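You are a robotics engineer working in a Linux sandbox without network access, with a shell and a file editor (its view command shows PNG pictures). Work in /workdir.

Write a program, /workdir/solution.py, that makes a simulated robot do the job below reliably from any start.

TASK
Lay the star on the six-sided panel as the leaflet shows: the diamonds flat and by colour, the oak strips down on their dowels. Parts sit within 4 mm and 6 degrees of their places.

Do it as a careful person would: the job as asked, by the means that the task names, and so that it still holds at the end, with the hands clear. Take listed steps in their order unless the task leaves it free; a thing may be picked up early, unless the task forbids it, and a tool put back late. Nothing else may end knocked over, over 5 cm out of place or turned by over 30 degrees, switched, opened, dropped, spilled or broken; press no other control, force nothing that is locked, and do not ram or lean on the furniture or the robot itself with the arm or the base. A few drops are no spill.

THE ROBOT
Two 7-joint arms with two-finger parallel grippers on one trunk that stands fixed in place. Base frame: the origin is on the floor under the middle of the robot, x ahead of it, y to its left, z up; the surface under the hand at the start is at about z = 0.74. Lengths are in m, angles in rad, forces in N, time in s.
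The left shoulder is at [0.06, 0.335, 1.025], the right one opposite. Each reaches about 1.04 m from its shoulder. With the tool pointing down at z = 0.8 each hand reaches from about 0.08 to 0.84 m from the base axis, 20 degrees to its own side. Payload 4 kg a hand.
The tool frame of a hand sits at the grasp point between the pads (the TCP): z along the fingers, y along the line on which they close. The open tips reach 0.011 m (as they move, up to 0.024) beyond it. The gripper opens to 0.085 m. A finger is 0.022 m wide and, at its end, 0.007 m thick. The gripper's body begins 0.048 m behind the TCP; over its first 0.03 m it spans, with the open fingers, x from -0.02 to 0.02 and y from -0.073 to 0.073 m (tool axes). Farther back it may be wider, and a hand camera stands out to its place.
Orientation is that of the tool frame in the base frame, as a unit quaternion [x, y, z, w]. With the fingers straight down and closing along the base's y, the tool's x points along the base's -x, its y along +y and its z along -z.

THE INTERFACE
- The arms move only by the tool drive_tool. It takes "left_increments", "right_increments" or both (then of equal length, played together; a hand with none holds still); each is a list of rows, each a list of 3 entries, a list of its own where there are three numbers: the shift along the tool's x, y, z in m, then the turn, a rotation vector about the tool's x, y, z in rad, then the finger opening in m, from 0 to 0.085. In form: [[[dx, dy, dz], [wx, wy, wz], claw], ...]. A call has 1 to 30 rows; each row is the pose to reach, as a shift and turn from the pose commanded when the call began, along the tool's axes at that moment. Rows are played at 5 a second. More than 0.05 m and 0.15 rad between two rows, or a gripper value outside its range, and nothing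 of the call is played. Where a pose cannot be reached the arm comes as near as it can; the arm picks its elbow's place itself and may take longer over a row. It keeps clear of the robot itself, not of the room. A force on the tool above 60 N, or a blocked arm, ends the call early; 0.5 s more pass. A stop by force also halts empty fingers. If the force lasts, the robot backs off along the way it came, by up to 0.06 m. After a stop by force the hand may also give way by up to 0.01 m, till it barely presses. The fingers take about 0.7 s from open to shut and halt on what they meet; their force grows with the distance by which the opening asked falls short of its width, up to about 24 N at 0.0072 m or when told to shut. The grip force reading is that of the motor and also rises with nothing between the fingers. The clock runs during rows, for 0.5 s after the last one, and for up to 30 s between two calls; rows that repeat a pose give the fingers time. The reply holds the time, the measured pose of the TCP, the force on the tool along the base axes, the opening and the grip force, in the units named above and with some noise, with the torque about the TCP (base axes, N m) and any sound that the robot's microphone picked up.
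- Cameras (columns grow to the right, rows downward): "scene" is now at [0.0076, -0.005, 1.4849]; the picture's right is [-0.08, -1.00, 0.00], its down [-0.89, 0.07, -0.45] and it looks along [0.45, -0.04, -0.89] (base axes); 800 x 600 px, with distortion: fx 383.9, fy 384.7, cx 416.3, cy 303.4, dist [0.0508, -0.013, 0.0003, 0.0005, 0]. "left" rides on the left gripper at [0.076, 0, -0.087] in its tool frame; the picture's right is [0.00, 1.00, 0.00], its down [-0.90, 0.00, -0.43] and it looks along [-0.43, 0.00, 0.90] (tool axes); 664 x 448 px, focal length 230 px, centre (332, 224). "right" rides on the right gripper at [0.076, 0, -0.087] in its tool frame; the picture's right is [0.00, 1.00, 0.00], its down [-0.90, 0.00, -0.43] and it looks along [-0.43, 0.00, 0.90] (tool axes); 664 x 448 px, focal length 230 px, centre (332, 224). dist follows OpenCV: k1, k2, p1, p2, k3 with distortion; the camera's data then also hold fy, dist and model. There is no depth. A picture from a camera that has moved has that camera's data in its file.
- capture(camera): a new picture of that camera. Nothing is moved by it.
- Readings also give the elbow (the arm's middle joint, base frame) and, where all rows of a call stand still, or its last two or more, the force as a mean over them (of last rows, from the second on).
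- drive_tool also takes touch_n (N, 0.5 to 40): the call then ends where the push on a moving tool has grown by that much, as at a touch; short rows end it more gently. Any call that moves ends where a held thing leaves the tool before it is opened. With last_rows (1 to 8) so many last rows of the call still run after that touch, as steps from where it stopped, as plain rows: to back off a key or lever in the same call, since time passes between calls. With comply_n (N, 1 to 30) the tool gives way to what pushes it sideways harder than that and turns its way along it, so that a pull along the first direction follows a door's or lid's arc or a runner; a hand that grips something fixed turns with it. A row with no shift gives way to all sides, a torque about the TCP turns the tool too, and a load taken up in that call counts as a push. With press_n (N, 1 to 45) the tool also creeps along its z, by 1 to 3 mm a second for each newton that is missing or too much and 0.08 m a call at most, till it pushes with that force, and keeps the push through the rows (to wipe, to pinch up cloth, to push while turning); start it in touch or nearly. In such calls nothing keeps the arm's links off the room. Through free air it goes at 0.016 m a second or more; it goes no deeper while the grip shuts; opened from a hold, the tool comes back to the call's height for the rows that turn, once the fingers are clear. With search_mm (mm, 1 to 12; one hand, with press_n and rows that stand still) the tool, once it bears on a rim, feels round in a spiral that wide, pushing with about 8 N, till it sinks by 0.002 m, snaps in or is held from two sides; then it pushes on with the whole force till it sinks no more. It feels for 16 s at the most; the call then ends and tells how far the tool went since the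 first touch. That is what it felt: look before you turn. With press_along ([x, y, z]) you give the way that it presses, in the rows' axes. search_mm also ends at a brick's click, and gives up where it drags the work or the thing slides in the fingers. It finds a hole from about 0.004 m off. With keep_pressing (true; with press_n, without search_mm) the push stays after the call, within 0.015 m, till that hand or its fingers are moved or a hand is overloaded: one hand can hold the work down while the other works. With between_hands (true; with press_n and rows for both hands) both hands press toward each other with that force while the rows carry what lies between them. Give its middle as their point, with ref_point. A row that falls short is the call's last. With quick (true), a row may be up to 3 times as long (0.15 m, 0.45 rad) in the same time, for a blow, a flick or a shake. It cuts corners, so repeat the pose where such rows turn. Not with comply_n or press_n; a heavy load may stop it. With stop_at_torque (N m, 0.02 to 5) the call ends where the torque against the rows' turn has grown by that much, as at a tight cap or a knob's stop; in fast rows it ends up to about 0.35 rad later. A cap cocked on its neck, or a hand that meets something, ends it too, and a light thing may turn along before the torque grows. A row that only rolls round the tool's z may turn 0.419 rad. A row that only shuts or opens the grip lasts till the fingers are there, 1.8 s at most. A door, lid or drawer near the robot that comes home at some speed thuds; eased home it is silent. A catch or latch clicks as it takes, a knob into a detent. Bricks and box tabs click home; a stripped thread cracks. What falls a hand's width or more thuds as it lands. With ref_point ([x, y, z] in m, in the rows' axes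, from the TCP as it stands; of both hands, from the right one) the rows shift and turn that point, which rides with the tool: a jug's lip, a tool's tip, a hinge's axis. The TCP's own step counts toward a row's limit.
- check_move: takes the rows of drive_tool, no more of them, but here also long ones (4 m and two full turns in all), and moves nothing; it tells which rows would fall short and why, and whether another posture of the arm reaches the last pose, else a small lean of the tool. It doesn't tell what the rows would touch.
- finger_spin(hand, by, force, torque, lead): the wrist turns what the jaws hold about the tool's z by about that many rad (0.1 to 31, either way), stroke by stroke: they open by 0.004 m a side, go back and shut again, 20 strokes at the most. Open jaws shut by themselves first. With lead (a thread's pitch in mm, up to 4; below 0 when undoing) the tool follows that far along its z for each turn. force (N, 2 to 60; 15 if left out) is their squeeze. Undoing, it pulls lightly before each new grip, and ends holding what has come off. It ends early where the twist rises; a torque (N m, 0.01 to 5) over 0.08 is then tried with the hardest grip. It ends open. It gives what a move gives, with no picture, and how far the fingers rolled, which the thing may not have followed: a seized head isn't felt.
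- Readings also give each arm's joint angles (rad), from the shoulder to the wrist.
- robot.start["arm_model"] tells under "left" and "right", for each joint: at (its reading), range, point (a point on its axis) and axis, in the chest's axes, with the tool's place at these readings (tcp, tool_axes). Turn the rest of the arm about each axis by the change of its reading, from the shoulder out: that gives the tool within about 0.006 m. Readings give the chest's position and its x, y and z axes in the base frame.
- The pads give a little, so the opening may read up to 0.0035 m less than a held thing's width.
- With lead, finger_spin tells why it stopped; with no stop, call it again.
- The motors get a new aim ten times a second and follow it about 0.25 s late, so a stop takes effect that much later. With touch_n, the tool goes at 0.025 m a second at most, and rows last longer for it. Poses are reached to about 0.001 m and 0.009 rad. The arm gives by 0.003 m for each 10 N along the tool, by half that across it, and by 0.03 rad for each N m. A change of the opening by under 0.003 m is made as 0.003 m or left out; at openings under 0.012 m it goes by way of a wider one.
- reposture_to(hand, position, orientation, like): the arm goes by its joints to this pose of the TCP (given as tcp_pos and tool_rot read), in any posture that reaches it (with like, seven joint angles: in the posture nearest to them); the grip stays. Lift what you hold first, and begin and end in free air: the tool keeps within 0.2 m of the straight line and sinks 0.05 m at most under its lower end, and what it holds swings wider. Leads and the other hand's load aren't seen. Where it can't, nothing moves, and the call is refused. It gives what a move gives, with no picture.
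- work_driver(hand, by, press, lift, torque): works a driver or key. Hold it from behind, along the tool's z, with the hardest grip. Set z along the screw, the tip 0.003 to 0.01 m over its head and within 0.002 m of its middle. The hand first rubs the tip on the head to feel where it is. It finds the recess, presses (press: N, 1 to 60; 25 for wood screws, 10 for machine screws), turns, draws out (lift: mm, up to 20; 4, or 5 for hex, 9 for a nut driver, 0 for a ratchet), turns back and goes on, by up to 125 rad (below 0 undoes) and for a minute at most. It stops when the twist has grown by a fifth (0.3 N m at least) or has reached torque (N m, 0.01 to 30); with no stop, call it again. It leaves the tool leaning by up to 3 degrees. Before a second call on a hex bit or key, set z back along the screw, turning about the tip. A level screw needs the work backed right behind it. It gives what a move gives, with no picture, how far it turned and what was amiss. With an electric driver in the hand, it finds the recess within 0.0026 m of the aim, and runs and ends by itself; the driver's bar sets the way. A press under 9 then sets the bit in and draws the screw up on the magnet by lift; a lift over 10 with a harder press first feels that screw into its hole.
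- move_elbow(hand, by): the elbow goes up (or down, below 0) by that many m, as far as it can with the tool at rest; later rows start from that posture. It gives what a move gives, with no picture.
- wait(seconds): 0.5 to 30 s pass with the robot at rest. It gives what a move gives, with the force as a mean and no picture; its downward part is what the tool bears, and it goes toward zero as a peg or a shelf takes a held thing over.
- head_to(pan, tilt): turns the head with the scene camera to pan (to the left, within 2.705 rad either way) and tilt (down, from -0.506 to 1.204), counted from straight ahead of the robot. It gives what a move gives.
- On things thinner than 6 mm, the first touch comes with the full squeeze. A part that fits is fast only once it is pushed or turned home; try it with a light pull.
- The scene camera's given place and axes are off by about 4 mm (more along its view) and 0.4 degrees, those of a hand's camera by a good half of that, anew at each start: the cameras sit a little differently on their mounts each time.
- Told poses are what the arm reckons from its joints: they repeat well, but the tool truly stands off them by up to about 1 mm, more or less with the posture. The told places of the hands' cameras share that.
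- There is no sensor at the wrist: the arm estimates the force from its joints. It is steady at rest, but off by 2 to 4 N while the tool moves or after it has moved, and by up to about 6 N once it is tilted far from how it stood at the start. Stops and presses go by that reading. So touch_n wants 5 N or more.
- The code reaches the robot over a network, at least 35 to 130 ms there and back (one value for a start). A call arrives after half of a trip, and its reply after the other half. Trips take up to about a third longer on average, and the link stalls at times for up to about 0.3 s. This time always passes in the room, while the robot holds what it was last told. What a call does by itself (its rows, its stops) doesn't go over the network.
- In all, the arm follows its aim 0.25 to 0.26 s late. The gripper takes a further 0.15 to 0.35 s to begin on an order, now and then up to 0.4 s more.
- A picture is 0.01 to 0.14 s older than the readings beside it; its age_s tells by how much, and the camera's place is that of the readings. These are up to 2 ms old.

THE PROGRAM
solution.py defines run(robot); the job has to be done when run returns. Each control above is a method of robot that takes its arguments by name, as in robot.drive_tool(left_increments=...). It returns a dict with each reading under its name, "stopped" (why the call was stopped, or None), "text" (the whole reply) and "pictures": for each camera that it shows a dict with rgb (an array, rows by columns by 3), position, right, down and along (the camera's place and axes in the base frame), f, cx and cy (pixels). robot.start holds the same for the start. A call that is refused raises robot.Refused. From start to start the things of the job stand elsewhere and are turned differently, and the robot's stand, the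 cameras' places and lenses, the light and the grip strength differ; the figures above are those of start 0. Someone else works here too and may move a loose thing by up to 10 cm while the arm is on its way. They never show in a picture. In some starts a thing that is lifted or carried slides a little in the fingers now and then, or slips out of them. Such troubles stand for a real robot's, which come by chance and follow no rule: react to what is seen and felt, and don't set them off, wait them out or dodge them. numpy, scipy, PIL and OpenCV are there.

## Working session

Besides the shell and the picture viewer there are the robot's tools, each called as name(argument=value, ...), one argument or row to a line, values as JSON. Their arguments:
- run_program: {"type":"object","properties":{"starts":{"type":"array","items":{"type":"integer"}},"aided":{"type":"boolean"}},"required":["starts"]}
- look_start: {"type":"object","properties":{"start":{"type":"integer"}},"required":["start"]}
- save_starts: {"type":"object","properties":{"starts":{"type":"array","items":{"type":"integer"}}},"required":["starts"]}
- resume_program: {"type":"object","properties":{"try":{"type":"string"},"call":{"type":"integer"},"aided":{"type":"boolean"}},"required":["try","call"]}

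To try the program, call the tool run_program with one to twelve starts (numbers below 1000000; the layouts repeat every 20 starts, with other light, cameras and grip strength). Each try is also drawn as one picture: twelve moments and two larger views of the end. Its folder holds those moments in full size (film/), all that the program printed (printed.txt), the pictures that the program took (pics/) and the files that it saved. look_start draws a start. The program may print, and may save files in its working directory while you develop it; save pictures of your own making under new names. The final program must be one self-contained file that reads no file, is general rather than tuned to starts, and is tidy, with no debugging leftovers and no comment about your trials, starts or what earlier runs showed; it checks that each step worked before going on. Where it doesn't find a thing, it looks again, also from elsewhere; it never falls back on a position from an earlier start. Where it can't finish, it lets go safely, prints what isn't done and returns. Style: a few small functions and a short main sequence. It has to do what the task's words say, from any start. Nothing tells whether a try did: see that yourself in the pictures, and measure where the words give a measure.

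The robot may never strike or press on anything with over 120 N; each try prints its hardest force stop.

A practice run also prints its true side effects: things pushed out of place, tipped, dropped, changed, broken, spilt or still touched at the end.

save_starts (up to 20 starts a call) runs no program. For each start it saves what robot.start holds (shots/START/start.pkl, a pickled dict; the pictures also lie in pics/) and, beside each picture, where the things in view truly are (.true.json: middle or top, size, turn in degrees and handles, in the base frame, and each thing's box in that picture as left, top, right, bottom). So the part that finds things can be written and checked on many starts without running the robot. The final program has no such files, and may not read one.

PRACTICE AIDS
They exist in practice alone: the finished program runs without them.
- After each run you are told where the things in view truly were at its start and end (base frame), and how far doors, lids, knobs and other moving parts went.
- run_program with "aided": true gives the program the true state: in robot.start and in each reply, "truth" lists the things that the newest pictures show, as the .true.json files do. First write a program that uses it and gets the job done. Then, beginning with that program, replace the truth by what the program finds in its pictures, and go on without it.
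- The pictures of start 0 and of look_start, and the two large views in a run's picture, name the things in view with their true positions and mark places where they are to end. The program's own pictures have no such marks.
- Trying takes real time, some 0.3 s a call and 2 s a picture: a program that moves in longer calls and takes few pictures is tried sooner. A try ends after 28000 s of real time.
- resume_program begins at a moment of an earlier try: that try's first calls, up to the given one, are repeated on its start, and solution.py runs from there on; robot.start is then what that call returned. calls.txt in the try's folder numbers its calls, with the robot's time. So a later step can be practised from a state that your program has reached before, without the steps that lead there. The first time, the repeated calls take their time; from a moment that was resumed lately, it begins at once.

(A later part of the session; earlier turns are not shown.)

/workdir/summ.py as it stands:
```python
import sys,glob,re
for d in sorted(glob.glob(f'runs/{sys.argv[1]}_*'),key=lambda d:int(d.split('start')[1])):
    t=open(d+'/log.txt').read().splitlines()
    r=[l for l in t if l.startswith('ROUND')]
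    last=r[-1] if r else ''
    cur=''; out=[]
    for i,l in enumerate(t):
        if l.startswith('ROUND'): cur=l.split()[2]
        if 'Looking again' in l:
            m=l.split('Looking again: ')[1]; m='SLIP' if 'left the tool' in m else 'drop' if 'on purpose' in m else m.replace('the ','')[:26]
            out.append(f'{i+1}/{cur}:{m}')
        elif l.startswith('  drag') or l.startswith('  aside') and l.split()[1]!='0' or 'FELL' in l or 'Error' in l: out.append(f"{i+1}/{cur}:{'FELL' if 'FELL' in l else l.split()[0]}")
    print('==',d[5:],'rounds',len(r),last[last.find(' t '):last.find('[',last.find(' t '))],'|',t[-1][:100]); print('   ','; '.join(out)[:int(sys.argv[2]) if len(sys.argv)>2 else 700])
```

run_program(
  starts=[117,118,137,157,138,132,134,120,128,124,139,126],
)

```text
start 117: the program ran to its end; ended at 1604 s after 783 calls; force stops 0; side effects: none; picture: runs/033_start117/film.png
truly, at the start (base frame, m): oak edge strip middle [0.668, -0.264, 0.757], turned 92.0 degrees; oak edge strip middle [0.722, 0.068, 0.748], turned 93.0 degrees; oak edge strip middle [0.667, -0.433, 0.757], turned -90.0 degrees; oak edge strip middle [0.676, 0.239, 0.757], turned -89.0 degrees; oak edge strip middle [0.622, -0.363, 0.757], turned -90.0 degrees; oak edge strip middle [0.622, 0.207, 0.757], turned -90.0 degrees; teal diamond middle [0.541, -0.257, 0.757], turned 65.0 degrees; orange diamond middle [0.435, 0.212, 0.757], turned 1.0 degrees; blue diamond middle [0.538, 0.293, 0.757], turned -11.0 degrees; teal diamond middle [0.435, -0.463, 0.757], turned 2.0 degrees; orange diamond middle [0.43, 0.14, 0.757], turned -9.0 degrees; blue diamond middle [0.54, -0.368, 0.757], turned 3.0 degrees; cream diamond middle [0.4,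 -0.259, 0.757], turned -37.0 degrees; cream diamond middle [0.435, -0.368, 0.757], turned 4.0 degrees; cream diamond middle [0.435, 0.307, 0.757], turned -2.0 degrees; cream diamond middle [0.54, 0.117, 0.757], turned 5.0 degrees
truly, at the end (base frame, m): oak edge strip middle [0.63, -0.077, 0.769], turned -90.0 degrees; oak edge strip middle [0.493, -0.157, 0.769], turned 150.0 degrees; oak edge strip middle [0.493, 0.002, 0.769], turned 30.0 degrees; oak edge strip middle [0.584, -0.156, 0.769], turned -150.0 degrees; oak edge strip middle [0.447, -0.078, 0.769], turned 90.0 degrees; oak edge strip middle [0.584, 0.002, 0.769], turned -30.0 degrees; teal diamond middle [0.498, -0.077, 0.769], turned -1.0 degrees; orange diamond middle [0.56, -0.043, 0.769], turned 60.0 degrees; blue diamond middle [0.56, -0.114, 0.769], turned -60.0 degrees; teal diamond middle [0.58, -0.078, 0.769], turned 0.0 degrees; orange diamond middle [0.519, -0.114, 0.769], turned 60.0 degrees; blue diamond middle [0.518, -0.041, 0.769], turned -60.0 degrees; cream diamond middle [0.601, -0.113, 0.769], turned -120.0 degrees; cream diamond middle [0.539, -0.149, 0.769], turned 0.0 degrees; cream diamond middle [0.601, -0.041, 0.769], turned -60.0 degrees; cream diamond middle [0.477, -0.113, 0.769], turned -60.0 degrees
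The star is laid.

start 118: the program ran to its end; ended at 1101 s after 571 calls; force stops 0; side effects: none; picture: runs/033_start118/film.png
truly, at the start (base frame, m): oak edge strip middle [0.661, -0.318, 0.755], turned 126.0 degrees; oak edge strip middle [0.632, 0.048, 0.757], turned 89.0 degrees; oak edge strip middle [0.649, -0.467, 0.757], turned -50.0 degrees; oak edge strip middle [0.614, 0.261, 0.757], turned 166.0 degrees; oak edge strip middle [0.572, -0.413, 0.757], turned -90.0 degrees; oak edge strip middle [0.572, 0.157, 0.757], turned -90.0 degrees; teal diamond middle [0.49, -0.323, 0.757], turned -6.0 degrees; orange diamond middle [0.363, 0.161, 0.757], turned 17.0 degrees; blue diamond middle [0.486, 0.273, 0.757], turned -45.0 degrees; teal diamond middle [0.384, -0.555, 0.757], turned -120.0 degrees; orange diamond middle [0.342, 0.03, 0.757], turned 2.0 degrees; blue diamond middle [0.49, -0.418, 0.757], turned 3.0 degrees; cream diamond middle [0.394, -0.315, 0.757], turned -95.0 degrees; cream diamond middle [0.385, -0.418, 0.757], turned 4.0 degrees; cream diamond middle [0.385, 0.257, 0.757], turned -2.0 degrees; cream diamond middle [0.49, 0.067, 0.757], turned 5.0 degrees
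truly, at the end (base frame, m): oak edge strip middle [0.533, -0.209, 0.769], turned -151.0 degrees; oak edge strip middle [0.397, -0.128, 0.769], turned 89.0 degrees; oak edge strip middle [0.441, -0.207, 0.769], turned 149.0 degrees; oak edge strip middle [0.443, -0.049, 0.769], turned 29.0 degrees; oak edge strip middle [0.58, -0.13, 0.769], turned -91.0 degrees; oak edge strip middle [0.535, -0.05, 0.769], turned -31.0 degrees; teal diamond middle [0.446, -0.128, 0.769], turned -1.0 degrees; orange diamond middle [0.51, -0.094, 0.769], turned 59.0 degrees; blue diamond middle [0.509, -0.165, 0.769], turned -60.0 degrees; teal diamond middle [0.531, -0.129, 0.769], turned 179.0 degrees; orange diamond middle [0.467, -0.165, 0.769], turned 60.0 degrees; blue diamond middle [0.468, -0.092, 0.769], turned -62.0 degrees; cream diamond middle [0.55, -0.166, 0.769], turned -120.0 degrees; cream diamond middle [0.551, -0.094, 0.769], turned -61.0 degrees; cream diamond middle [0.49, -0.056, 0.769], turned -1.0 degrees; cream diamond middle [0.427, -0.092, 0.769], turned 60.0 degrees
The star is laid.

start 137: the program ran to its end; ended at 1081 s after 572 calls; force stops 0; side effects: none; picture: runs/033_start137/film.png
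truly, at the start (base frame, m): oak edge strip middle [0.668, -0.264, 0.757], turned 92.0 degrees; oak edge strip middle [0.722, 0.068, 0.748], turned 93.0 degrees; oak edge strip middle [0.667, -0.433, 0.757], turned -90.0 degrees; oak edge strip middle [0.676, 0.239, 0.757], turned -89.0 degrees; oak edge strip middle [0.622, -0.363, 0.757], turned -90.0 degrees; oak edge strip middle [0.622, 0.207, 0.757], turned -90.0 degrees; teal diamond middle [0.541, -0.257, 0.757], turned 65.0 degrees; orange diamond middle [0.435, 0.212, 0.757], turned 1.0 degrees; blue diamond middle [0.538, 0.293, 0.757], turned -11.0 degrees; teal diamond middle [0.435, -0.463, 0.757], turned 2.0 degrees; orange diamond middle [0.43, 0.14, 0.757], turned -9.0 degrees; blue diamond middle [0.54, -0.368, 0.757], turned 3.0 degrees; cream diamond middle [0.4, -0.259, 0.757], turned -37.0 degrees; cream diamond middle [0.435, -0.368, 0.757], turned 4.0 degrees; cream diamond middle [0.435, 0.307, 0.757], turned -2.0 degrees; cream diamond middle [0.54, 0.117, 0.757], turned 5.0 degrees
truly, at the end (base frame, m): oak edge strip middle [0.584, -0.157, 0.769], turned -149.0 degrees; oak edge strip middle [0.446, -0.079, 0.769], turned 90.0 degrees; oak edge strip middle [0.493, -0.158, 0.769], turned 150.0 degrees; oak edge strip middle [0.492, 0.001, 0.769], turned 30.0 degrees; oak edge strip middle [0.629, -0.078, 0.769], turned -90.0 degrees; oak edge strip middle [0.584, 0.001, 0.769], turned -30.0 degrees; teal diamond middle [0.497, -0.078, 0.769], turned 0.0 degrees; orange diamond middle [0.56, -0.043, 0.769], turned 60.0 degrees; blue diamond middle [0.559, -0.114, 0.769], turned -60.0 degrees; teal diamond middle [0.58, -0.078, 0.769], turned 0.0 degrees; orange diamond middle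 [0.517, -0.115, 0.769], turned 60.0 degrees; blue diamond middle [0.517, -0.042, 0.769], turned -59.0 degrees; cream diamond middle [0.601, -0.042, 0.769], turned -60.0 degrees; cream diamond middle [0.601, -0.114, 0.769], turned 61.0 degrees; cream diamond middle [0.538, -0.006, 0.769], turned 0.0 degrees; cream diamond middle [0.476, -0.114, 0.769], turned -59.0 degrees
The star is laid.

start 157: the program ran to its end; ended at 1076 s after 572 calls; force stops 0; side effects: none; picture: runs/033_start157/film.png
truly, at the start (base frame, m): oak edge strip middle [0.668, -0.264, 0.757], turned 92.0 degrees; oak edge strip middle [0.722, 0.068, 0.748], turned 93.0 degrees; oak edge strip middle [0.667, -0.433, 0.757], turned -90.0 degrees; oak edge strip middle [0.676, 0.239, 0.757], turned -89.0 degrees; oak edge strip middle [0.622, -0.363, 0.757], turned -90.0 degrees; oak edge strip middle [0.622, 0.207, 0.757], turned -90.0 degrees; teal diamond middle [0.541, -0.257, 0.757], turned 65.0 degrees; orange diamond middle [0.435, 0.212, 0.757], turned 1.0 degrees; blue diamond middle [0.538, 0.293, 0.757], turned -11.0 degrees; teal diamond middle [0.435, -0.463, 0.757], turned 2.0 degrees; orange diamond middle [0.43, 0.14, 0.757], turned -9.0 degrees; blue diamond middle [0.54, -0.368, 0.757], turned 3.0 degrees; cream diamond middle [0.4, -0.259, 0.757], turned -37.0 degrees; cream diamond middle [0.435, -0.368, 0.757], turned 4.0 degrees; cream diamond middle [0.435, 0.307, 0.757], turned -2.0 degrees; cream diamond middle [0.54, 0.117, 0.757], turned 5.0 degrees
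truly, at the end (base frame, m): oak edge strip middle [0.493, -0.158, 0.769], turned 151.0 degrees; oak edge strip middle [0.446, -0.078, 0.769], turned 90.0 degrees; oak edge strip middle [0.585, -0.157, 0.769], turned -150.0 degrees; oak edge strip middle [0.492, 0.002, 0.769], turned 30.0 degrees; oak edge strip middle [0.63, -0.077, 0.769], turned -90.0 degrees; oak edge strip middle [0.584, 0.002, 0.769], turned -30.0 degrees; teal diamond middle [0.499, -0.078, 0.769], turned 0.0 degrees; orange diamond middle [0.56, -0.043, 0.769], turned 60.0 degrees; blue diamond middle [0.559, -0.114, 0.769], turned -60.0 degrees; teal diamond middle [0.58, -0.079, 0.769], turned 0.0 degrees; orange diamond middle [0.518, -0.115, 0.769], turned 60.0 degrees; blue diamond middle [0.519, -0.042, 0.769], turned -60.0 degrees; cream diamond middle [0.601, -0.041, 0.769], turned -60.0 degrees; cream diamond middle [0.601, -0.114, 0.769], turned 60.0 degrees; cream diamond middle [0.539, -0.006, 0.769], turned 0.0 degrees; cream diamond middle [0.477, -0.114, 0.769], turned -59.0 degrees
The star is laid.

start 138: the program ran to its end; ended at 1051 s after 560 calls; force stops 0; side effects: none; picture: runs/033_start138/film.png
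truly, at the start (base frame, m): oak edge strip middle [0.661, -0.318, 0.755], turned 126.0 degrees; oak edge strip middle [0.632, 0.048, 0.757], turned 89.0 degrees; oak edge strip middle [0.649, -0.467, 0.757], turned -50.0 degrees; oak edge strip middle [0.614, 0.261, 0.757], turned 166.0 degrees; oak edge strip middle [0.572, -0.413, 0.757], turned -90.0 degrees; oak edge strip middle [0.572, 0.157, 0.757], turned -90.0 degrees; teal diamond middle [0.49, -0.323, 0.757], turned -6.0 degrees; orange diamond middle [0.363, 0.161, 0.757], turned 17.0 degrees; blue diamond middle [0.486, 0.273, 0.757], turned -45.0 degrees; teal diamond middle [0.384, -0.555, 0.757], turned -120.0 degrees; orange diamond middle [0.342, 0.03, 0.757], turned 2.0 degrees; blue diamond middle [0.49, -0.418, 0.757], turned 3.0 degrees; cream diamond middle [0.394, -0.315, 0.757], turned -95.0 degrees; cream diamond middle [0.385, -0.418, 0.757], turned 4.0 degrees; cream diamond middle [0.385, 0.257, 0.757], turned -2.0 degrees; cream diamond middle [0.49, 0.067, 0.757], turned 5.0 degrees
truly, at the end (base frame, m): oak edge strip middle [0.533, -0.208, 0.769], turned -150.0 degrees; oak edge strip middle [0.396, -0.128, 0.769], turned 90.0 degrees; oak edge strip middle [0.442, -0.207, 0.769], turned 150.0 degrees; oak edge strip middle [0.443, -0.049, 0.769], turned 30.0 degrees; oak edge strip middle [0.58, -0.129, 0.769], turned -90.0 degrees; oak edge strip middle [0.535, -0.049, 0.769], turned -30.0 degrees; teal diamond middle [0.448, -0.128, 0.769], turned 0.0 degrees; orange diamond middle [0.51, -0.094, 0.769], turned 60.0 degrees; blue diamond middle [0.509, -0.165, 0.769], turned -60.0 degrees; teal diamond middle [0.53, -0.13, 0.769], turned 180.0 degrees; orange diamond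 middle [0.467, -0.165, 0.769], turned 60.0 degrees; blue diamond middle [0.469, -0.092, 0.769], turned -60.0 degrees; cream diamond middle [0.425, -0.164, 0.769], turned -60.0 degrees; cream diamond middle [0.551, -0.093, 0.769], turned -61.0 degrees; cream diamond middle [0.55, -0.165, 0.769], turned 60.0 degrees; cream diamond middle [0.426, -0.093, 0.769], turned 60.0 degrees
The star is laid.

start 132: the program ran to its end; ended at 1152 s after 592 calls; force stops 0; side effects: none; picture: runs/033_start132/film.png
truly, at the start (base frame, m): oak edge strip middle [0.709, -0.145, 0.754], turned -100.0 degrees; oak edge strip middle [0.679, 0.196, 0.757], turned -3.0 degrees; oak edge strip middle [0.667, -0.333, 0.757], turned -90.0 degrees; oak edge strip middle [0.692, 0.394, 0.757], turned -57.0 degrees; oak edge strip middle [0.622, -0.263, 0.757], turned -90.0 degrees; oak edge strip middle [0.622, 0.307, 0.757], turned -90.0 degrees; teal diamond middle [0.592, -0.138, 0.757], turned 167.0 degrees; orange diamond middle [0.393, 0.322, 0.757], turned -122.0 degrees; blue diamond middle [0.551, 0.462, 0.755], turned -131.0 degrees; teal diamond middle [0.445, -0.406, 0.757], turned 87.0 degrees; orange diamond middle [0.38, 0.216, 0.757], turned 47.0 degrees; blue diamond middle [0.518, -0.286, 0.757], turned 6.0 degrees; cream diamond middle [0.378, -0.176, 0.757], turned -37.0 degrees; cream diamond middle [0.405, -0.295, 0.757], turned 150.0 degrees; cream diamond middle [0.388, 0.462, 0.754], turned -11.0 degrees; cream diamond middle [0.521, 0.201, 0.757], turned 179.0 degrees
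truly, at the end (base frame, m): oak edge strip middle [0.493, -0.057, 0.769], turned 150.0 degrees; oak edge strip middle [0.492, 0.102, 0.769], turned 30.0 degrees; oak edge strip middle [0.584, -0.056, 0.769], turned -150.0 degrees; oak edge strip middle [0.447, 0.023, 0.769], turned 90.0 degrees; oak edge strip middle [0.63, 0.023, 0.769], turned -90.0 degrees; oak edge strip middle [0.583, 0.103, 0.769], turned -29.0 degrees; teal diamond middle [0.497, 0.023, 0.769], turned -179.0 degrees; orange diamond middle [0.56, 0.059, 0.769], turned -119.0 degrees; blue diamond middle [0.518, 0.058, 0.769], turned -60.0 degrees; teal diamond middle [0.581, 0.024, 0.769], turned 1.0 degrees; orange diamond middle [0.517, -0.014, 0.769], turned 60.0 degrees; blue diamond middle [0.559, -0.012, 0.769], turned -60.0 degrees; cream diamond middle [0.601, -0.012, 0.769], turned -119.0 degrees; cream diamond middle [0.601, 0.06, 0.769], turned 121.0 degrees; cream diamond middle [0.538, 0.095, 0.769], turned 0.0 degrees; cream diamond middle [0.539, -0.05, 0.769], turned -180.0 degrees
The star is laid.

start 134: the program ran to its end; ended at 1146 s after 602 calls; force stops 0; side effects: none; picture: runs/033_start134/film.png
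truly, at the start (base frame, m): oak edge strip middle [0.753, -0.12, 0.757], turned 132.0 degrees; oak edge strip middle [0.765, 0.261, 0.755], turned -1.0 degrees; oak edge strip middle [0.757, -0.333, 0.755], turned -98.0 degrees; oak edge strip middle [0.738, 0.432, 0.757], turned 170.0 degrees; oak edge strip middle [0.672, -0.263, 0.757], turned -90.0 degrees; oak edge strip middle [0.672, 0.307, 0.757], turned -90.0 degrees; teal diamond middle [0.59, -0.173, 0.757], turned -6.0 degrees; orange diamond middle [0.485, 0.312, 0.757], turned 1.0 degrees; blue diamond middle [0.586, 0.437, 0.757], turned -115.0 degrees; teal diamond middle [0.476, -0.415, 0.756], turned 72.0 degrees; orange diamond middle [0.485, 0.217, 0.757], turned -4.0 degrees; blue diamond middle [0.56, -0.27, 0.757], turned 70.0 degrees; cream diamond middle [0.485, -0.173, 0.757], turned -3.0 degrees; cream diamond middle [0.453, -0.268, 0.757], turned -161.0 degrees; cream diamond middle [0.461, 0.425, 0.757], turned 82.0 degrees; cream diamond middle [0.59, 0.217, 0.757], turned 5.0 degrees
truly, at the end (base frame, m): oak edge strip middle [0.636, -0.057, 0.769], turned -150.0 degrees; oak edge strip middle [0.498, 0.022, 0.769], turned 90.0 degrees; oak edge strip middle [0.544, -0.057, 0.769], turned 150.0 degrees; oak edge strip middle [0.544, 0.101, 0.769], turned 30.0 degrees; oak edge strip middle [0.681, 0.023, 0.769], turned -90.0 degrees; oak edge strip middle [0.635, 0.102, 0.769], turned -30.0 degrees; teal diamond middle [0.548, 0.022, 0.769], turned 0.0 degrees; orange diamond middle [0.611, 0.058, 0.769], turned 60.0 degrees; blue diamond middle [0.57, 0.058, 0.769], turned -60.0 degrees; teal diamond middle [0.632, 0.023, 0.769], turned 0.0 degrees; orange diamond middle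 [0.57, -0.014, 0.769], turned 60.0 degrees; blue diamond middle [0.611, -0.012, 0.769], turned 120.0 degrees; cream diamond middle [0.652, -0.014, 0.769], turned 60.0 degrees; cream diamond middle [0.652, 0.059, 0.769], turned 120.0 degrees; cream diamond middle [0.59, 0.095, 0.769], turned 1.0 degrees; cream diamond middle [0.528, -0.014, 0.769], turned -59.0 degrees
The star is laid.

start 120: the program ran to its end; ended at 1025 s after 558 calls; force stops 0; side effects: none; picture: runs/033_start120/film.png
truly, at the start (base frame, m): oak edge strip middle [0.617, -0.293, 0.757], turned -90.0 degrees; oak edge strip middle [0.639, 0.114, 0.757], turned -134.0 degrees; oak edge strip middle [0.617, -0.433, 0.757], turned -90.0 degrees; oak edge strip middle [0.635, 0.324, 0.757], turned 90.0 degrees; oak edge strip middle [0.572, -0.363, 0.757], turned -90.0 degrees; oak edge strip middle [0.572, 0.207, 0.757], turned -90.0 degrees; teal diamond middle [0.49, -0.273, 0.757], turned -6.0 degrees; orange diamond middle [0.385, 0.212, 0.757], turned 1.0 degrees; blue diamond middle [0.536, 0.322, 0.757], turned -135.0 degrees; teal diamond middle [0.359, -0.511, 0.756], turned 173.0 degrees; orange diamond middle [0.332, 0.127, 0.757], turned -62.0 degrees; blue diamond middle [0.49, -0.368, 0.757], turned 3.0 degrees; cream diamond middle [0.37, -0.306, 0.757], turned 114.0 degrees; cream diamond middle [0.369, -0.417, 0.757], turned 69.0 degrees; cream diamond middle [0.382, 0.345, 0.757], turned 61.0 degrees; cream diamond middle [0.517, 0.092, 0.757], turned 85.0 degrees
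truly, at the end (base frame, m): oak edge strip middle [0.535, -0.157, 0.769], turned -149.0 degrees; oak edge strip middle [0.397, -0.079, 0.769], turned 91.0 degrees; oak edge strip middle [0.443, -0.158, 0.769], turned 151.0 degrees; oak edge strip middle [0.442, 0.001, 0.769], turned 31.0 degrees; oak edge strip middle [0.58, -0.077, 0.769], turned -89.0 degrees; oak edge strip middle [0.533, 0.002, 0.769], turned -29.0 degrees; teal diamond middle [0.447, -0.078, 0.769], turned 0.0 degrees; orange diamond middle [0.468, -0.115, 0.769], turned 60.0 degrees; blue diamond middle [0.469, -0.043, 0.769], turned -59.0 degrees; teal diamond middle [0.531, -0.077, 0.769], turned -179.0 degrees; orange diamond middle [0.51, -0.041, 0.769], turned -119.0 degrees; blue diamond middle [0.51, -0.113, 0.769], turned -59.0 degrees; cream diamond middle [0.551, -0.041, 0.769], turned 121.0 degrees; cream diamond middle [0.551, -0.114, 0.769], turned 61.0 degrees; cream diamond middle [0.487, -0.006, 0.769], turned 0.0 degrees; cream diamond middle [0.427, -0.116, 0.769], turned 121.0 degrees
The star is laid.

start 128: the program ran to its end; ended at 1027 s after 561 calls; force stops 0; side effects: none; picture: runs/033_start128/film.png
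truly, at the start (base frame, m): oak edge strip middle [0.716, -0.148, 0.748], turned -91.0 degrees; oak edge strip middle [0.696, 0.213, 0.757], turned -75.0 degrees; oak edge strip middle [0.667, -0.283, 0.757], turned -90.0 degrees; oak edge strip middle [0.692, 0.422, 0.757], turned 62.0 degrees; oak edge strip middle [0.622, -0.213, 0.757], turned -90.0 degrees; oak edge strip middle [0.622, 0.357, 0.757], turned -90.0 degrees; teal diamond middle [0.555, -0.119, 0.757], turned 108.0 degrees; orange diamond middle [0.404, 0.357, 0.757], turned -59.0 degrees; blue diamond middle [0.551, 0.509, 0.756], turned 113.0 degrees; teal diamond middle [0.431, -0.336, 0.757], turned 22.0 degrees; orange diamond middle [0.433, 0.252, 0.757], turned -16.0 degrees; blue diamond middle [0.54, -0.218, 0.757], turned 3.0 degrees; cream diamond middle [0.462, -0.099, 0.757], turned -174.0 degrees; cream diamond middle [0.406, -0.209, 0.757], turned -152.0 degrees; cream diamond middle [0.437, 0.476, 0.757], turned 77.0 degrees; cream diamond middle [0.554, 0.276, 0.757], turned 59.0 degrees
truly, at the end (base frame, m): oak edge strip middle [0.493, -0.006, 0.769], turned 150.0 degrees; oak edge strip middle [0.447, 0.074, 0.769], turned 91.0 degrees; oak edge strip middle [0.585, -0.005, 0.769], turned -150.0 degrees; oak edge strip middle [0.493, 0.153, 0.769], turned 30.0 degrees; oak edge strip middle [0.63, 0.074, 0.769], turned -90.0 degrees; oak edge strip middle [0.584, 0.153, 0.769], turned -30.0 degrees; teal diamond middle [0.497, 0.073, 0.769], turned -180.0 degrees; orange diamond middle [0.56, 0.11, 0.769], turned -120.0 degrees; blue diamond middle [0.518, 0.11, 0.769], turned 120.0 degrees; teal diamond middle [0.581, 0.075, 0.769], turned 0.0 degrees; orange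 diamond middle [0.519, 0.037, 0.769], turned 60.0 degrees; blue diamond middle [0.56, 0.038, 0.769], turned -60.0 degrees; cream diamond middle [0.602, 0.038, 0.769], turned -119.0 degrees; cream diamond middle [0.602, 0.111, 0.769], turned 120.0 degrees; cream diamond middle [0.538, 0.146, 0.769], turned 0.0 degrees; cream diamond middle [0.477, 0.037, 0.769], turned 120.0 degrees
The star is laid.

start 124: the program ran to its end; ended at 1093 s after 586 calls; force stops 0; side effects: none; picture: runs/033_start124/film.png
truly, at the start (base frame, m): oak edge strip middle [0.711, -0.306, 0.748], turned -88.0 degrees; oak edge strip middle [0.668, 0.07, 0.757], turned 102.0 degrees; oak edge strip middle [0.667, -0.433, 0.757], turned -90.0 degrees; oak edge strip middle [0.715, 0.312, 0.754], turned -110.0 degrees; oak edge strip middle [0.622, -0.363, 0.757], turned -90.0 degrees; oak edge strip middle [0.622, 0.207, 0.757], turned -90.0 degrees; teal diamond middle [0.54, -0.273, 0.757], turned -6.0 degrees; orange diamond middle [0.386, 0.205, 0.757], turned 175.0 degrees; blue diamond middle [0.511, 0.303, 0.757], turned -29.0 degrees; teal diamond middle [0.397, -0.516, 0.755], turned -111.0 degrees; orange diamond middle [0.377, 0.092, 0.757], turned 73.0 degrees; blue diamond middle [0.54, -0.368, 0.757], turned 3.0 degrees; cream diamond middle [0.435, -0.273, 0.757], turned -3.0 degrees; cream diamond middle [0.435, -0.368, 0.757], turned 4.0 degrees; cream diamond middle [0.377, 0.318, 0.757], turned -45.0 degrees; cream diamond middle [0.54, 0.117, 0.757], turned 5.0 degrees
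truly, at the end (base frame, m): oak edge strip middle [0.493, -0.158, 0.769], turned 150.0 degrees; oak edge strip middle [0.447, -0.079, 0.769], turned 90.0 degrees; oak edge strip middle [0.585, -0.157, 0.769], turned -150.0 degrees; oak edge strip middle [0.492, 0.001, 0.769], turned 30.0 degrees; oak edge strip middle [0.63, -0.078, 0.769], turned -90.0 degrees; oak edge strip middle [0.584, 0.001, 0.769], turned -30.0 degrees; teal diamond middle [0.58, -0.079, 0.769], turned 0.0 degrees; orange diamond middle [0.56, -0.043, 0.769], turned -120.0 degrees; blue diamond middle [0.56, -0.114, 0.769], turned -60.0 degrees; teal diamond middle [0.499, -0.078, 0.769], turned 180.0 degrees; orange diamond middle [0.518, -0.115, 0.769], turned 61.0 degrees; blue diamond middle [0.518, -0.042, 0.769], turned -59.0 degrees; cream diamond middle [0.539, -0.15, 0.769], turned 0.0 degrees; cream diamond middle [0.602, -0.114, 0.769], turned 60.0 degrees; cream diamond middle [0.601, -0.042, 0.769], turned -60.0 degrees; cream diamond middle [0.476, -0.042, 0.769], turned 60.0 degrees
The star is laid.

start 139: the program ran to its end; ended at 1177 s after 633 calls; force stops 0; side effects: none; picture: runs/033_start139/film.png
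truly, at the start (base frame, m): oak edge strip middle [0.659, -0.12, 0.755], turned -61.0 degrees; oak edge strip middle [0.649, 0.207, 0.757], turned 86.0 degrees; oak edge strip middle [0.617, -0.333, 0.757], turned -90.0 degrees; oak edge strip middle [0.644, 0.415, 0.757], turned -40.0 degrees; oak edge strip middle [0.572, -0.263, 0.757], turned -90.0 degrees; oak edge strip middle [0.572, 0.307, 0.757], turned -90.0 degrees; teal diamond middle [0.508, -0.165, 0.757], turned 65.0 degrees; orange diamond middle [0.385, 0.312, 0.757], turned 1.0 degrees; blue diamond middle [0.487, 0.435, 0.757], turned -126.0 degrees; teal diamond middle [0.37, -0.389, 0.757], turned 152.0 degrees; orange diamond middle [0.351, 0.201, 0.757], turned 102.0 degrees; blue diamond middle [0.49, -0.268, 0.757], turned 3.0 degrees; cream diamond middle [0.375, -0.131, 0.757], turned 0.0 degrees; cream diamond middle [0.366, -0.26, 0.757], turned 7.0 degrees; cream diamond middle [0.37, 0.448, 0.757], turned -15.0 degrees; cream diamond middle [0.44, 0.2, 0.757], turned 118.0 degrees
truly, at the end (base frame, m): oak edge strip middle [0.442, -0.057, 0.769], turned 151.0 degrees; oak edge strip middle [0.396, 0.022, 0.769], turned 91.0 degrees; oak edge strip middle [0.534, -0.057, 0.769], turned -150.0 degrees; oak edge strip middle [0.441, 0.101, 0.769], turned 30.0 degrees; oak edge strip middle [0.579, 0.023, 0.769], turned -90.0 degrees; oak edge strip middle [0.533, 0.102, 0.769], turned -30.0 degrees; teal diamond middle [0.447, 0.023, 0.769], turned 0.0 degrees; orange diamond middle [0.467, -0.014, 0.769], turned 60.0 degrees; blue diamond middle [0.509, -0.014, 0.769], turned -59.0 degrees; teal diamond middle [0.529, 0.023, 0.769], turned -179.0 degrees; orange diamond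 middle [0.508, 0.058, 0.769], turned 61.0 degrees; blue diamond middle [0.467, 0.06, 0.769], turned -60.0 degrees; cream diamond middle [0.55, -0.013, 0.769], turned 60.0 degrees; cream diamond middle [0.55, 0.059, 0.769], turned -60.0 degrees; cream diamond middle [0.488, 0.095, 0.769], turned 0.0 degrees; cream diamond middle [0.488, -0.049, 0.769], turned -180.0 degrees
The star is laid.

start 126: the program ran to its end; ended at 985 s after 540 calls; force stops 0; side effects: none; picture: runs/033_start126/film.png
truly, at the start (base frame, m): oak edge strip middle [0.64, -0.279, 0.757], turned -55.0 degrees; oak edge strip middle [0.638, 0.04, 0.757], turned -94.0 degrees; oak edge strip middle [0.617, -0.433, 0.757], turned -90.0 degrees; oak edge strip middle [0.645, 0.289, 0.757], turned -118.0 degrees; oak edge strip middle [0.572, -0.363, 0.757], turned -90.0 degrees; oak edge strip middle [0.619, 0.156, 0.757], turned 24.0 degrees; teal diamond middle [0.49, -0.273, 0.757], turned -6.0 degrees; orange diamond middle [0.436, 0.231, 0.757], turned 104.0 degrees; blue diamond middle [0.509, 0.34, 0.757], turned -142.0 degrees; teal diamond middle [0.353, -0.463, 0.757], turned 79.0 degrees; orange diamond middle [0.362, 0.106, 0.757], turned 21.0 degrees; blue diamond middle [0.462, -0.365, 0.757], turned 16.0 degrees; cream diamond middle [0.341, -0.163, 0.757], turned 84.0 degrees; cream diamond middle [0.342, -0.313, 0.757], turned 115.0 degrees; cream diamond middle [0.344, 0.291, 0.757], turned 5.0 degrees; cream diamond middle [0.497, 0.1, 0.757], turned 58.0 degrees
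truly, at the end (base frame, m): oak edge strip middle [0.535, -0.157, 0.769], turned -150.0 degrees; oak edge strip middle [0.397, -0.078, 0.769], turned 90.0 degrees; oak edge strip middle [0.58, -0.077, 0.769], turned -90.0 degrees; oak edge strip middle [0.443, 0.001, 0.769], turned 30.0 degrees; oak edge strip middle [0.534, 0.002, 0.769], turned -30.0 degrees; oak edge strip middle [0.443, -0.158, 0.769], turned 150.0 degrees; teal diamond middle [0.447, -0.078, 0.769], turned 0.0 degrees; orange diamond middle [0.468, -0.114, 0.769], turned 61.0 degrees; blue diamond middle [0.469, -0.042, 0.769], turned -59.0 degrees; teal diamond middle [0.531, -0.077, 0.769], turned 0.0 degrees; orange diamond middle [0.511, -0.041, 0.769], turned 60.0 degrees; blue diamond middle [0.51, -0.113, 0.769], turned -61.0 degrees; cream diamond middle [0.552, -0.113, 0.769], turned 60.0 degrees; cream diamond middle [0.552, -0.041, 0.769], turned 120.0 degrees; cream diamond middle [0.49, -0.006, 0.769], turned 0.0 degrees; cream diamond middle [0.427, -0.114, 0.769], turned 121.0 degrees
The star is laid.
```

```bash
cd /workdir; python3 summ.py 033 900; grep -n "ROUND\|Looking\|measure\|aside\|drag\|SHORT" runs/033_start117/log.txt | cut -c1-190 | head -150
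```

```text
== 033_start117 rounds 31  t 1534.3 cpu 262  | The star is laid.
    57/0:fingers missed part; 117/2:drag; 566/2:drag; 589/2:part is not where it was; 619/15:drag; 649/15:drag; 690/2:part would not go down; 759/16:aside; 807/2:part would not go down; 895/2:part would not go down; 965/2:part is not where it was
== 033_start118 rounds 20  t 1051.6 cpu 121  | The star is laid.
    580/2:part would not go down
== 033_start120 rounds 20  t 962.1 cpu 122  | The star is laid.
    
== 033_start124 rounds 22  t 1039.1 cpu 153  | The star is laid.
    169/5:fingers missed part; 393/12:SLIP; 489/14:SLIP
== 033_start126 rounds 19  t 929.5 cpu 104  | The star is laid.
    52/0:fingers missed part
== 033_start128 rounds 20  t 964.2 cpu 120  | The star is laid.
    
== 033_start132 rounds 22  t 1088.0 cpu 146  | The star is laid.
    
== 033_start134 rounds 23  t 1092.1 cpu 177  | The star is laid.
    94/2:part could not be made out
== 033_start137 rounds 21  t 1014.7 cpu 140  | The star is laid.
    603/17:aside
== 033_start138 rounds 20  t 995.6 cpu 118  | The star is laid.
    163/4:drag
== 033_start139 rounds 22  t 1124.1 cpu 155  | The star is laid.
    250/2:drag; 356/2:part would not go down
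== 033_start157 rounds 21  t 1008.1 cpu 132  | The star is laid.
    603/17:aside
45:ROUND place 0 oak laid 0 loose 18 missing [] t 108.6 cpu 31 [ 0.22  0.93 -0.73  1.1   0.59  1.31  2.16]
52:  measure oak [ 622.21 -362.51  756.6     0.94   -0.7   -90.  ] roll 0 fit 0.87
57:Looking again: the fingers missed the part
61:ROUND place 0 oak laid 0 loose 18 missing [] t 131.5 cpu 41 [ 0.21  0.59 -0.41  1.64  0.27  0.97  0.86]
68:  measure oak [ 668.64 -263.63  756.08   -1.02   -0.93   91.89] roll 0 fit 0.86
83:ROUND place 1 oak laid 1 loose 17 missing [] t 192.9 cpu 45 [ 0.23  0.58 -0.38  1.64  0.24  0.96  0.88]
90:  measure oak [622.55 207.59 756.54   0.77  -0.72 -90.07] roll 0 fit 0.86
106:ROUND place 2 oak laid 2 loose 16 missing [] t 238.8 cpu 48 [ 0.79  0.83 -0.02  1.1   0.02  1.22 -0.3 ]
113:  measure oak [ 667.7  -432.47  756.51    1.69   -0.98  -89.93] roll 0 fit 0.77
117:  drag [ -9.73 -16.85] -8.738428517384193e-16
123:ROUND place 2 oak laid 2 loose 16 missing [] t 273.2 cpu 59 [ 0.66  0.67  0.09  1.41 -0.06  1.06 -0.56]
130:  measure oak [676.69 239.6  756.15   3.24  -1.96 -88.83] roll 0 fit 0.77
147:ROUND place 3 cream laid 3 loose 15 missing [] t 329.7 cpu 62 [ 0.41  0.83 -0.44  1.17  0.34  1.2   1.77]
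153:  measure cream [435.13 307.26 757.26   1.1   -0.11 -32.14] roll 0 fit 0.92
171:ROUND place 4 cream laid 4 loose 14 missing [] t 376.4 cpu 65 [ 0.61  0.74 -0.21  1.29  0.16  1.13  0.73]
177:  measure cream [ 399.99 -258.5   757.15    1.06   -0.4   -67.71] roll 0 fit 0.92
196:ROUND place 5 teal laid 5 loose 13 missing [] t 423.5 cpu 68 [ 0.41  0.55 -0.1   1.64  0.06  0.95  1.04]
202:  measure teal [ 435.77 -462.48  756.7     0.15    0.16  -28.32] roll 0 fit 0.92
222:ROUND place 6 orange laid 6 loose 12 missing [] t 468.9 cpu 71 [ 0.11  0.67 -0.43  1.48  0.3   1.05  2.  ]
228:  measure orange [435.58 212.27 756.78   0.67   0.18 -29.08] roll 0 fit 0.9
249:ROUND place 7 blue laid 7 loose 11 missing [] t 515.0 cpu 74 [ 0.67  0.74 -0.1   1.29  0.08  1.13  0.78]
255:  measure blue [538.21 293.85 756.13   2.18  -0.32 -41.46] roll 0 fit 0.92
277:ROUND place 8 cream laid 8 loose 10 missing [] t 560.8 cpu 78 [ 0.66  0.73 -0.12  1.29  0.09  1.11  0.8 ]
283:  measure cream [540.99 212.31 756.18   0.64  -0.65 -31.08] roll 0 fit 0.93
306:ROUND place 9 cream laid 9 loose 9 missing [] t 604.2 cpu 81 [ 0.62  1.13 -0.33  0.48  0.29  1.55  1.86]
312:  measure cream [ 435.54 -367.34  756.53    0.47   -0.45  -26.26] roll 0 fit 0.92
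336:ROUND place 10 blue laid 10 loose 8 missing [] t 651.4 cpu 85 [ 0.33  0.85 -0.34  1.1   0.27  1.23  1.97]
342:  measure blue [ 540.75 -367.09  756.11    0.67    0.87  -27.03] roll 0 fit 0.91
367:ROUND place 11 orange laid 11 loose 7 missing [] t 697.1 cpu 89 [ 0.35  0.76 -0.05  1.25  0.04  1.14  1.16]
373:  measure orange [430.66 140.07 756.53   0.93   0.03 -39.18] roll 0 fit 0.93
399:ROUND place 12 teal laid 12 loose 6 missing [] t 745.1 cpu 93 [ 0.59  0.96 -0.05  0.83  0.04  1.35  0.95]
405:  measure teal [ 541.58 -256.83  756.1    -0.58   -0.64   35.07] roll 0 fit 0.91
432:ROUND place 13 cream laid 13 loose 5 missing [] t 791.9 cpu 96 [ 0.53  0.62  0.25  1.52 -0.17  1.02  0.28]
438:  measure cream [ 539.31 -515.55  755.23    9.81  -11.3    91.14] roll 0 fit 0.86
443:  aside 0 [ 485.07 -277.61  780.17   -0.09   -0.09  -90.  ] 0.03441876171563302
460:ROUND place 13 cream laid 13 loose 6 missing [] t 826.0 cpu 109 [ 0.25  0.78 -0.27  1.23  0.2   1.16  1.05]
466:  measure cream [ 485.39 -276.84  757.01   -0.04    0.11   30.15] roll 0 fit 0.81
494:ROUND place 14 cream laid 14 loose 5 missing [] t 877.1 cpu 113 [ 0.25  0.78 -0.26  1.24  0.2   1.16  1.04]
500:  measure cream [540.38 117.39 756.52   0.82   0.44 -24.93] roll 0 fit 0.95
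529:ROUND place 15 oak laid 15 loose 4 missing [] t 925.8 cpu 117 [ 0.56  0.97 -0.14  0.82  0.12  1.36  0.92]
536:  measure oak [722.82  68.64 748.33  -1.38  -0.99  92.72] roll -90 fit 0.93
556:ROUND place 2 oak laid 14 loose 4 missing [] t 939.7 cpu 130 [ 0.65  0.74 -0.14  1.29  0.11  1.12  0.77]
562:  measure oak [ 642.73 -434.13  756.93    0.93   -0.71  -91.72] roll 0 fit 0.79
566:  drag [19.46  0.  ] 3.998936157028608e-16
585:ROUND place 2 oak laid 14 loose 3 missing ['oak'] t 983.9 cpu 143 [ 0.69  0.68  0.14  1.4  -0.1   1.07 -0.56]
589:Looking again: the part is not where it was
608:ROUND place 15 oak laid 15 loose 2 missing ['oak'] t 1005.3 cpu 154 [ 0.24  0.78 -0.29  1.24  0.22  1.15  1.03]
615:  measure oak [ 680.9  -440.47  756.15    1.17   -1.24  -93.24] roll 0 fit 0.84
619:  drag [ 0.   19.46] -3.5477779306722257e-16
638:ROUND place 15 oak laid 15 loose 2 missing ['oak'] t 1046.2 cpu 167 [ 0.67  0.68  0.12  1.39 -0.09  1.07 -0.6 ]
645:  measure oak [ 682.03 -424.77  756.92    2.08   -1.74  -93.4 ] roll 0 fit 0.78
649:  drag [16.85  9.73] -8.499982510171057e-16
668:ROUND place 2 oak laid 14 loose 2 missing ['oak'] t 1087.0 cpu 179 [ 0.66  0.68  0.09  1.39 -0.06  1.07 -0.62]
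675:  measure oak [ 687.7  -421.49  755.7     0.66   -1.12  -93.41] roll 0 fit 0.86
690:Looking again: the part would not go down
691:  aside 0 [ 444.99 -278.13  782.71   -0.37   -0.49  -90.  ] 0.0435598978029835
710:ROUND place 15 oak laid 15 loose 2 missing ['oak'] t 1147.0 cpu 192 [ 0.21  0.79 -0.35  1.23  0.26  1.17  1.01]
717:  measure oak [ 445.11 -277.33  756.31    0.95   -0.71  -89.89] roll 0 fit 0.8
747:ROUND place 16 oak laid 16 loose 1 missing ['oak'] t 1200.5 cpu 203 [-0.02  0.83 -0.76  1.33  0.57  1.2   2.36]
754:  measure oak [722.63  68.5  748.78  -1.79  -0.7   92.6 ] roll -90 fit 0.91
759:  aside -90 [444.88 141.58 773.21  -0.12 -78.18 162.09] 0.020254042207800013
779:ROUND place 2 oak laid 15 loose 1 missing ['oak'] t 1246.7 cpu 217 [ 0.92  0.93  0.29  0.9  -0.24  1.34 -0.68]
786:  measure oak [ 444.63  155.21  756.36    0.3     3.07 -179.69] roll 0 fit 0.86
807:Looking again: the part would not go down
808:  aside 0 [ 524.92 -277.09  781.63    0.12   -0.04  -90.  ] 0.02538654368935586
828:ROUND place 16 oak laid 16 loose 1 missing ['oak'] t 1338.9 cpu 231 [ 0.17  0.81 -0.42  1.22  0.33  1.18  0.96]
836:  measure oak [ 524.65 -276.46  755.89   -0.23   -0.24  -90.51] roll 0 fit 0.88
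867:ROUND place 2 oak laid 16 loose 1 missing ['oak'] t 1392.6 cpu 243 [ 0.68  0.75  0.18  1.26 -0.14  1.14 -1.02]
874:  measure oak [ 655.27 -434.6   756.17    1.24   -1.03  -91.51] roll 0 fit 0.85
895:Looking again: the part would not go down
896:  aside 0 [ 564.78 -277.52  782.67   -0.16   -0.32  -90.  ] 0.020454829138043418
917:ROUND place 17 oak laid 17 loose 1 missing [] t 1476.0 cpu 250 [ 0.22  0.59 -0.39  1.63  0.26  0.97  0.87]
924:  measure oak [ 565.85 -277.36  756.82    0.98   -0.27  -90.24] roll 0 fit 0.88
956:ROUND place 2 oak laid 17 loose 0 missing ['oak'] t 1534.3 cpu 262 [ 0.71  0.81  0.33  1.16 -0.26  1.21 -1.43]
965:Looking again: the part is not where it was
```

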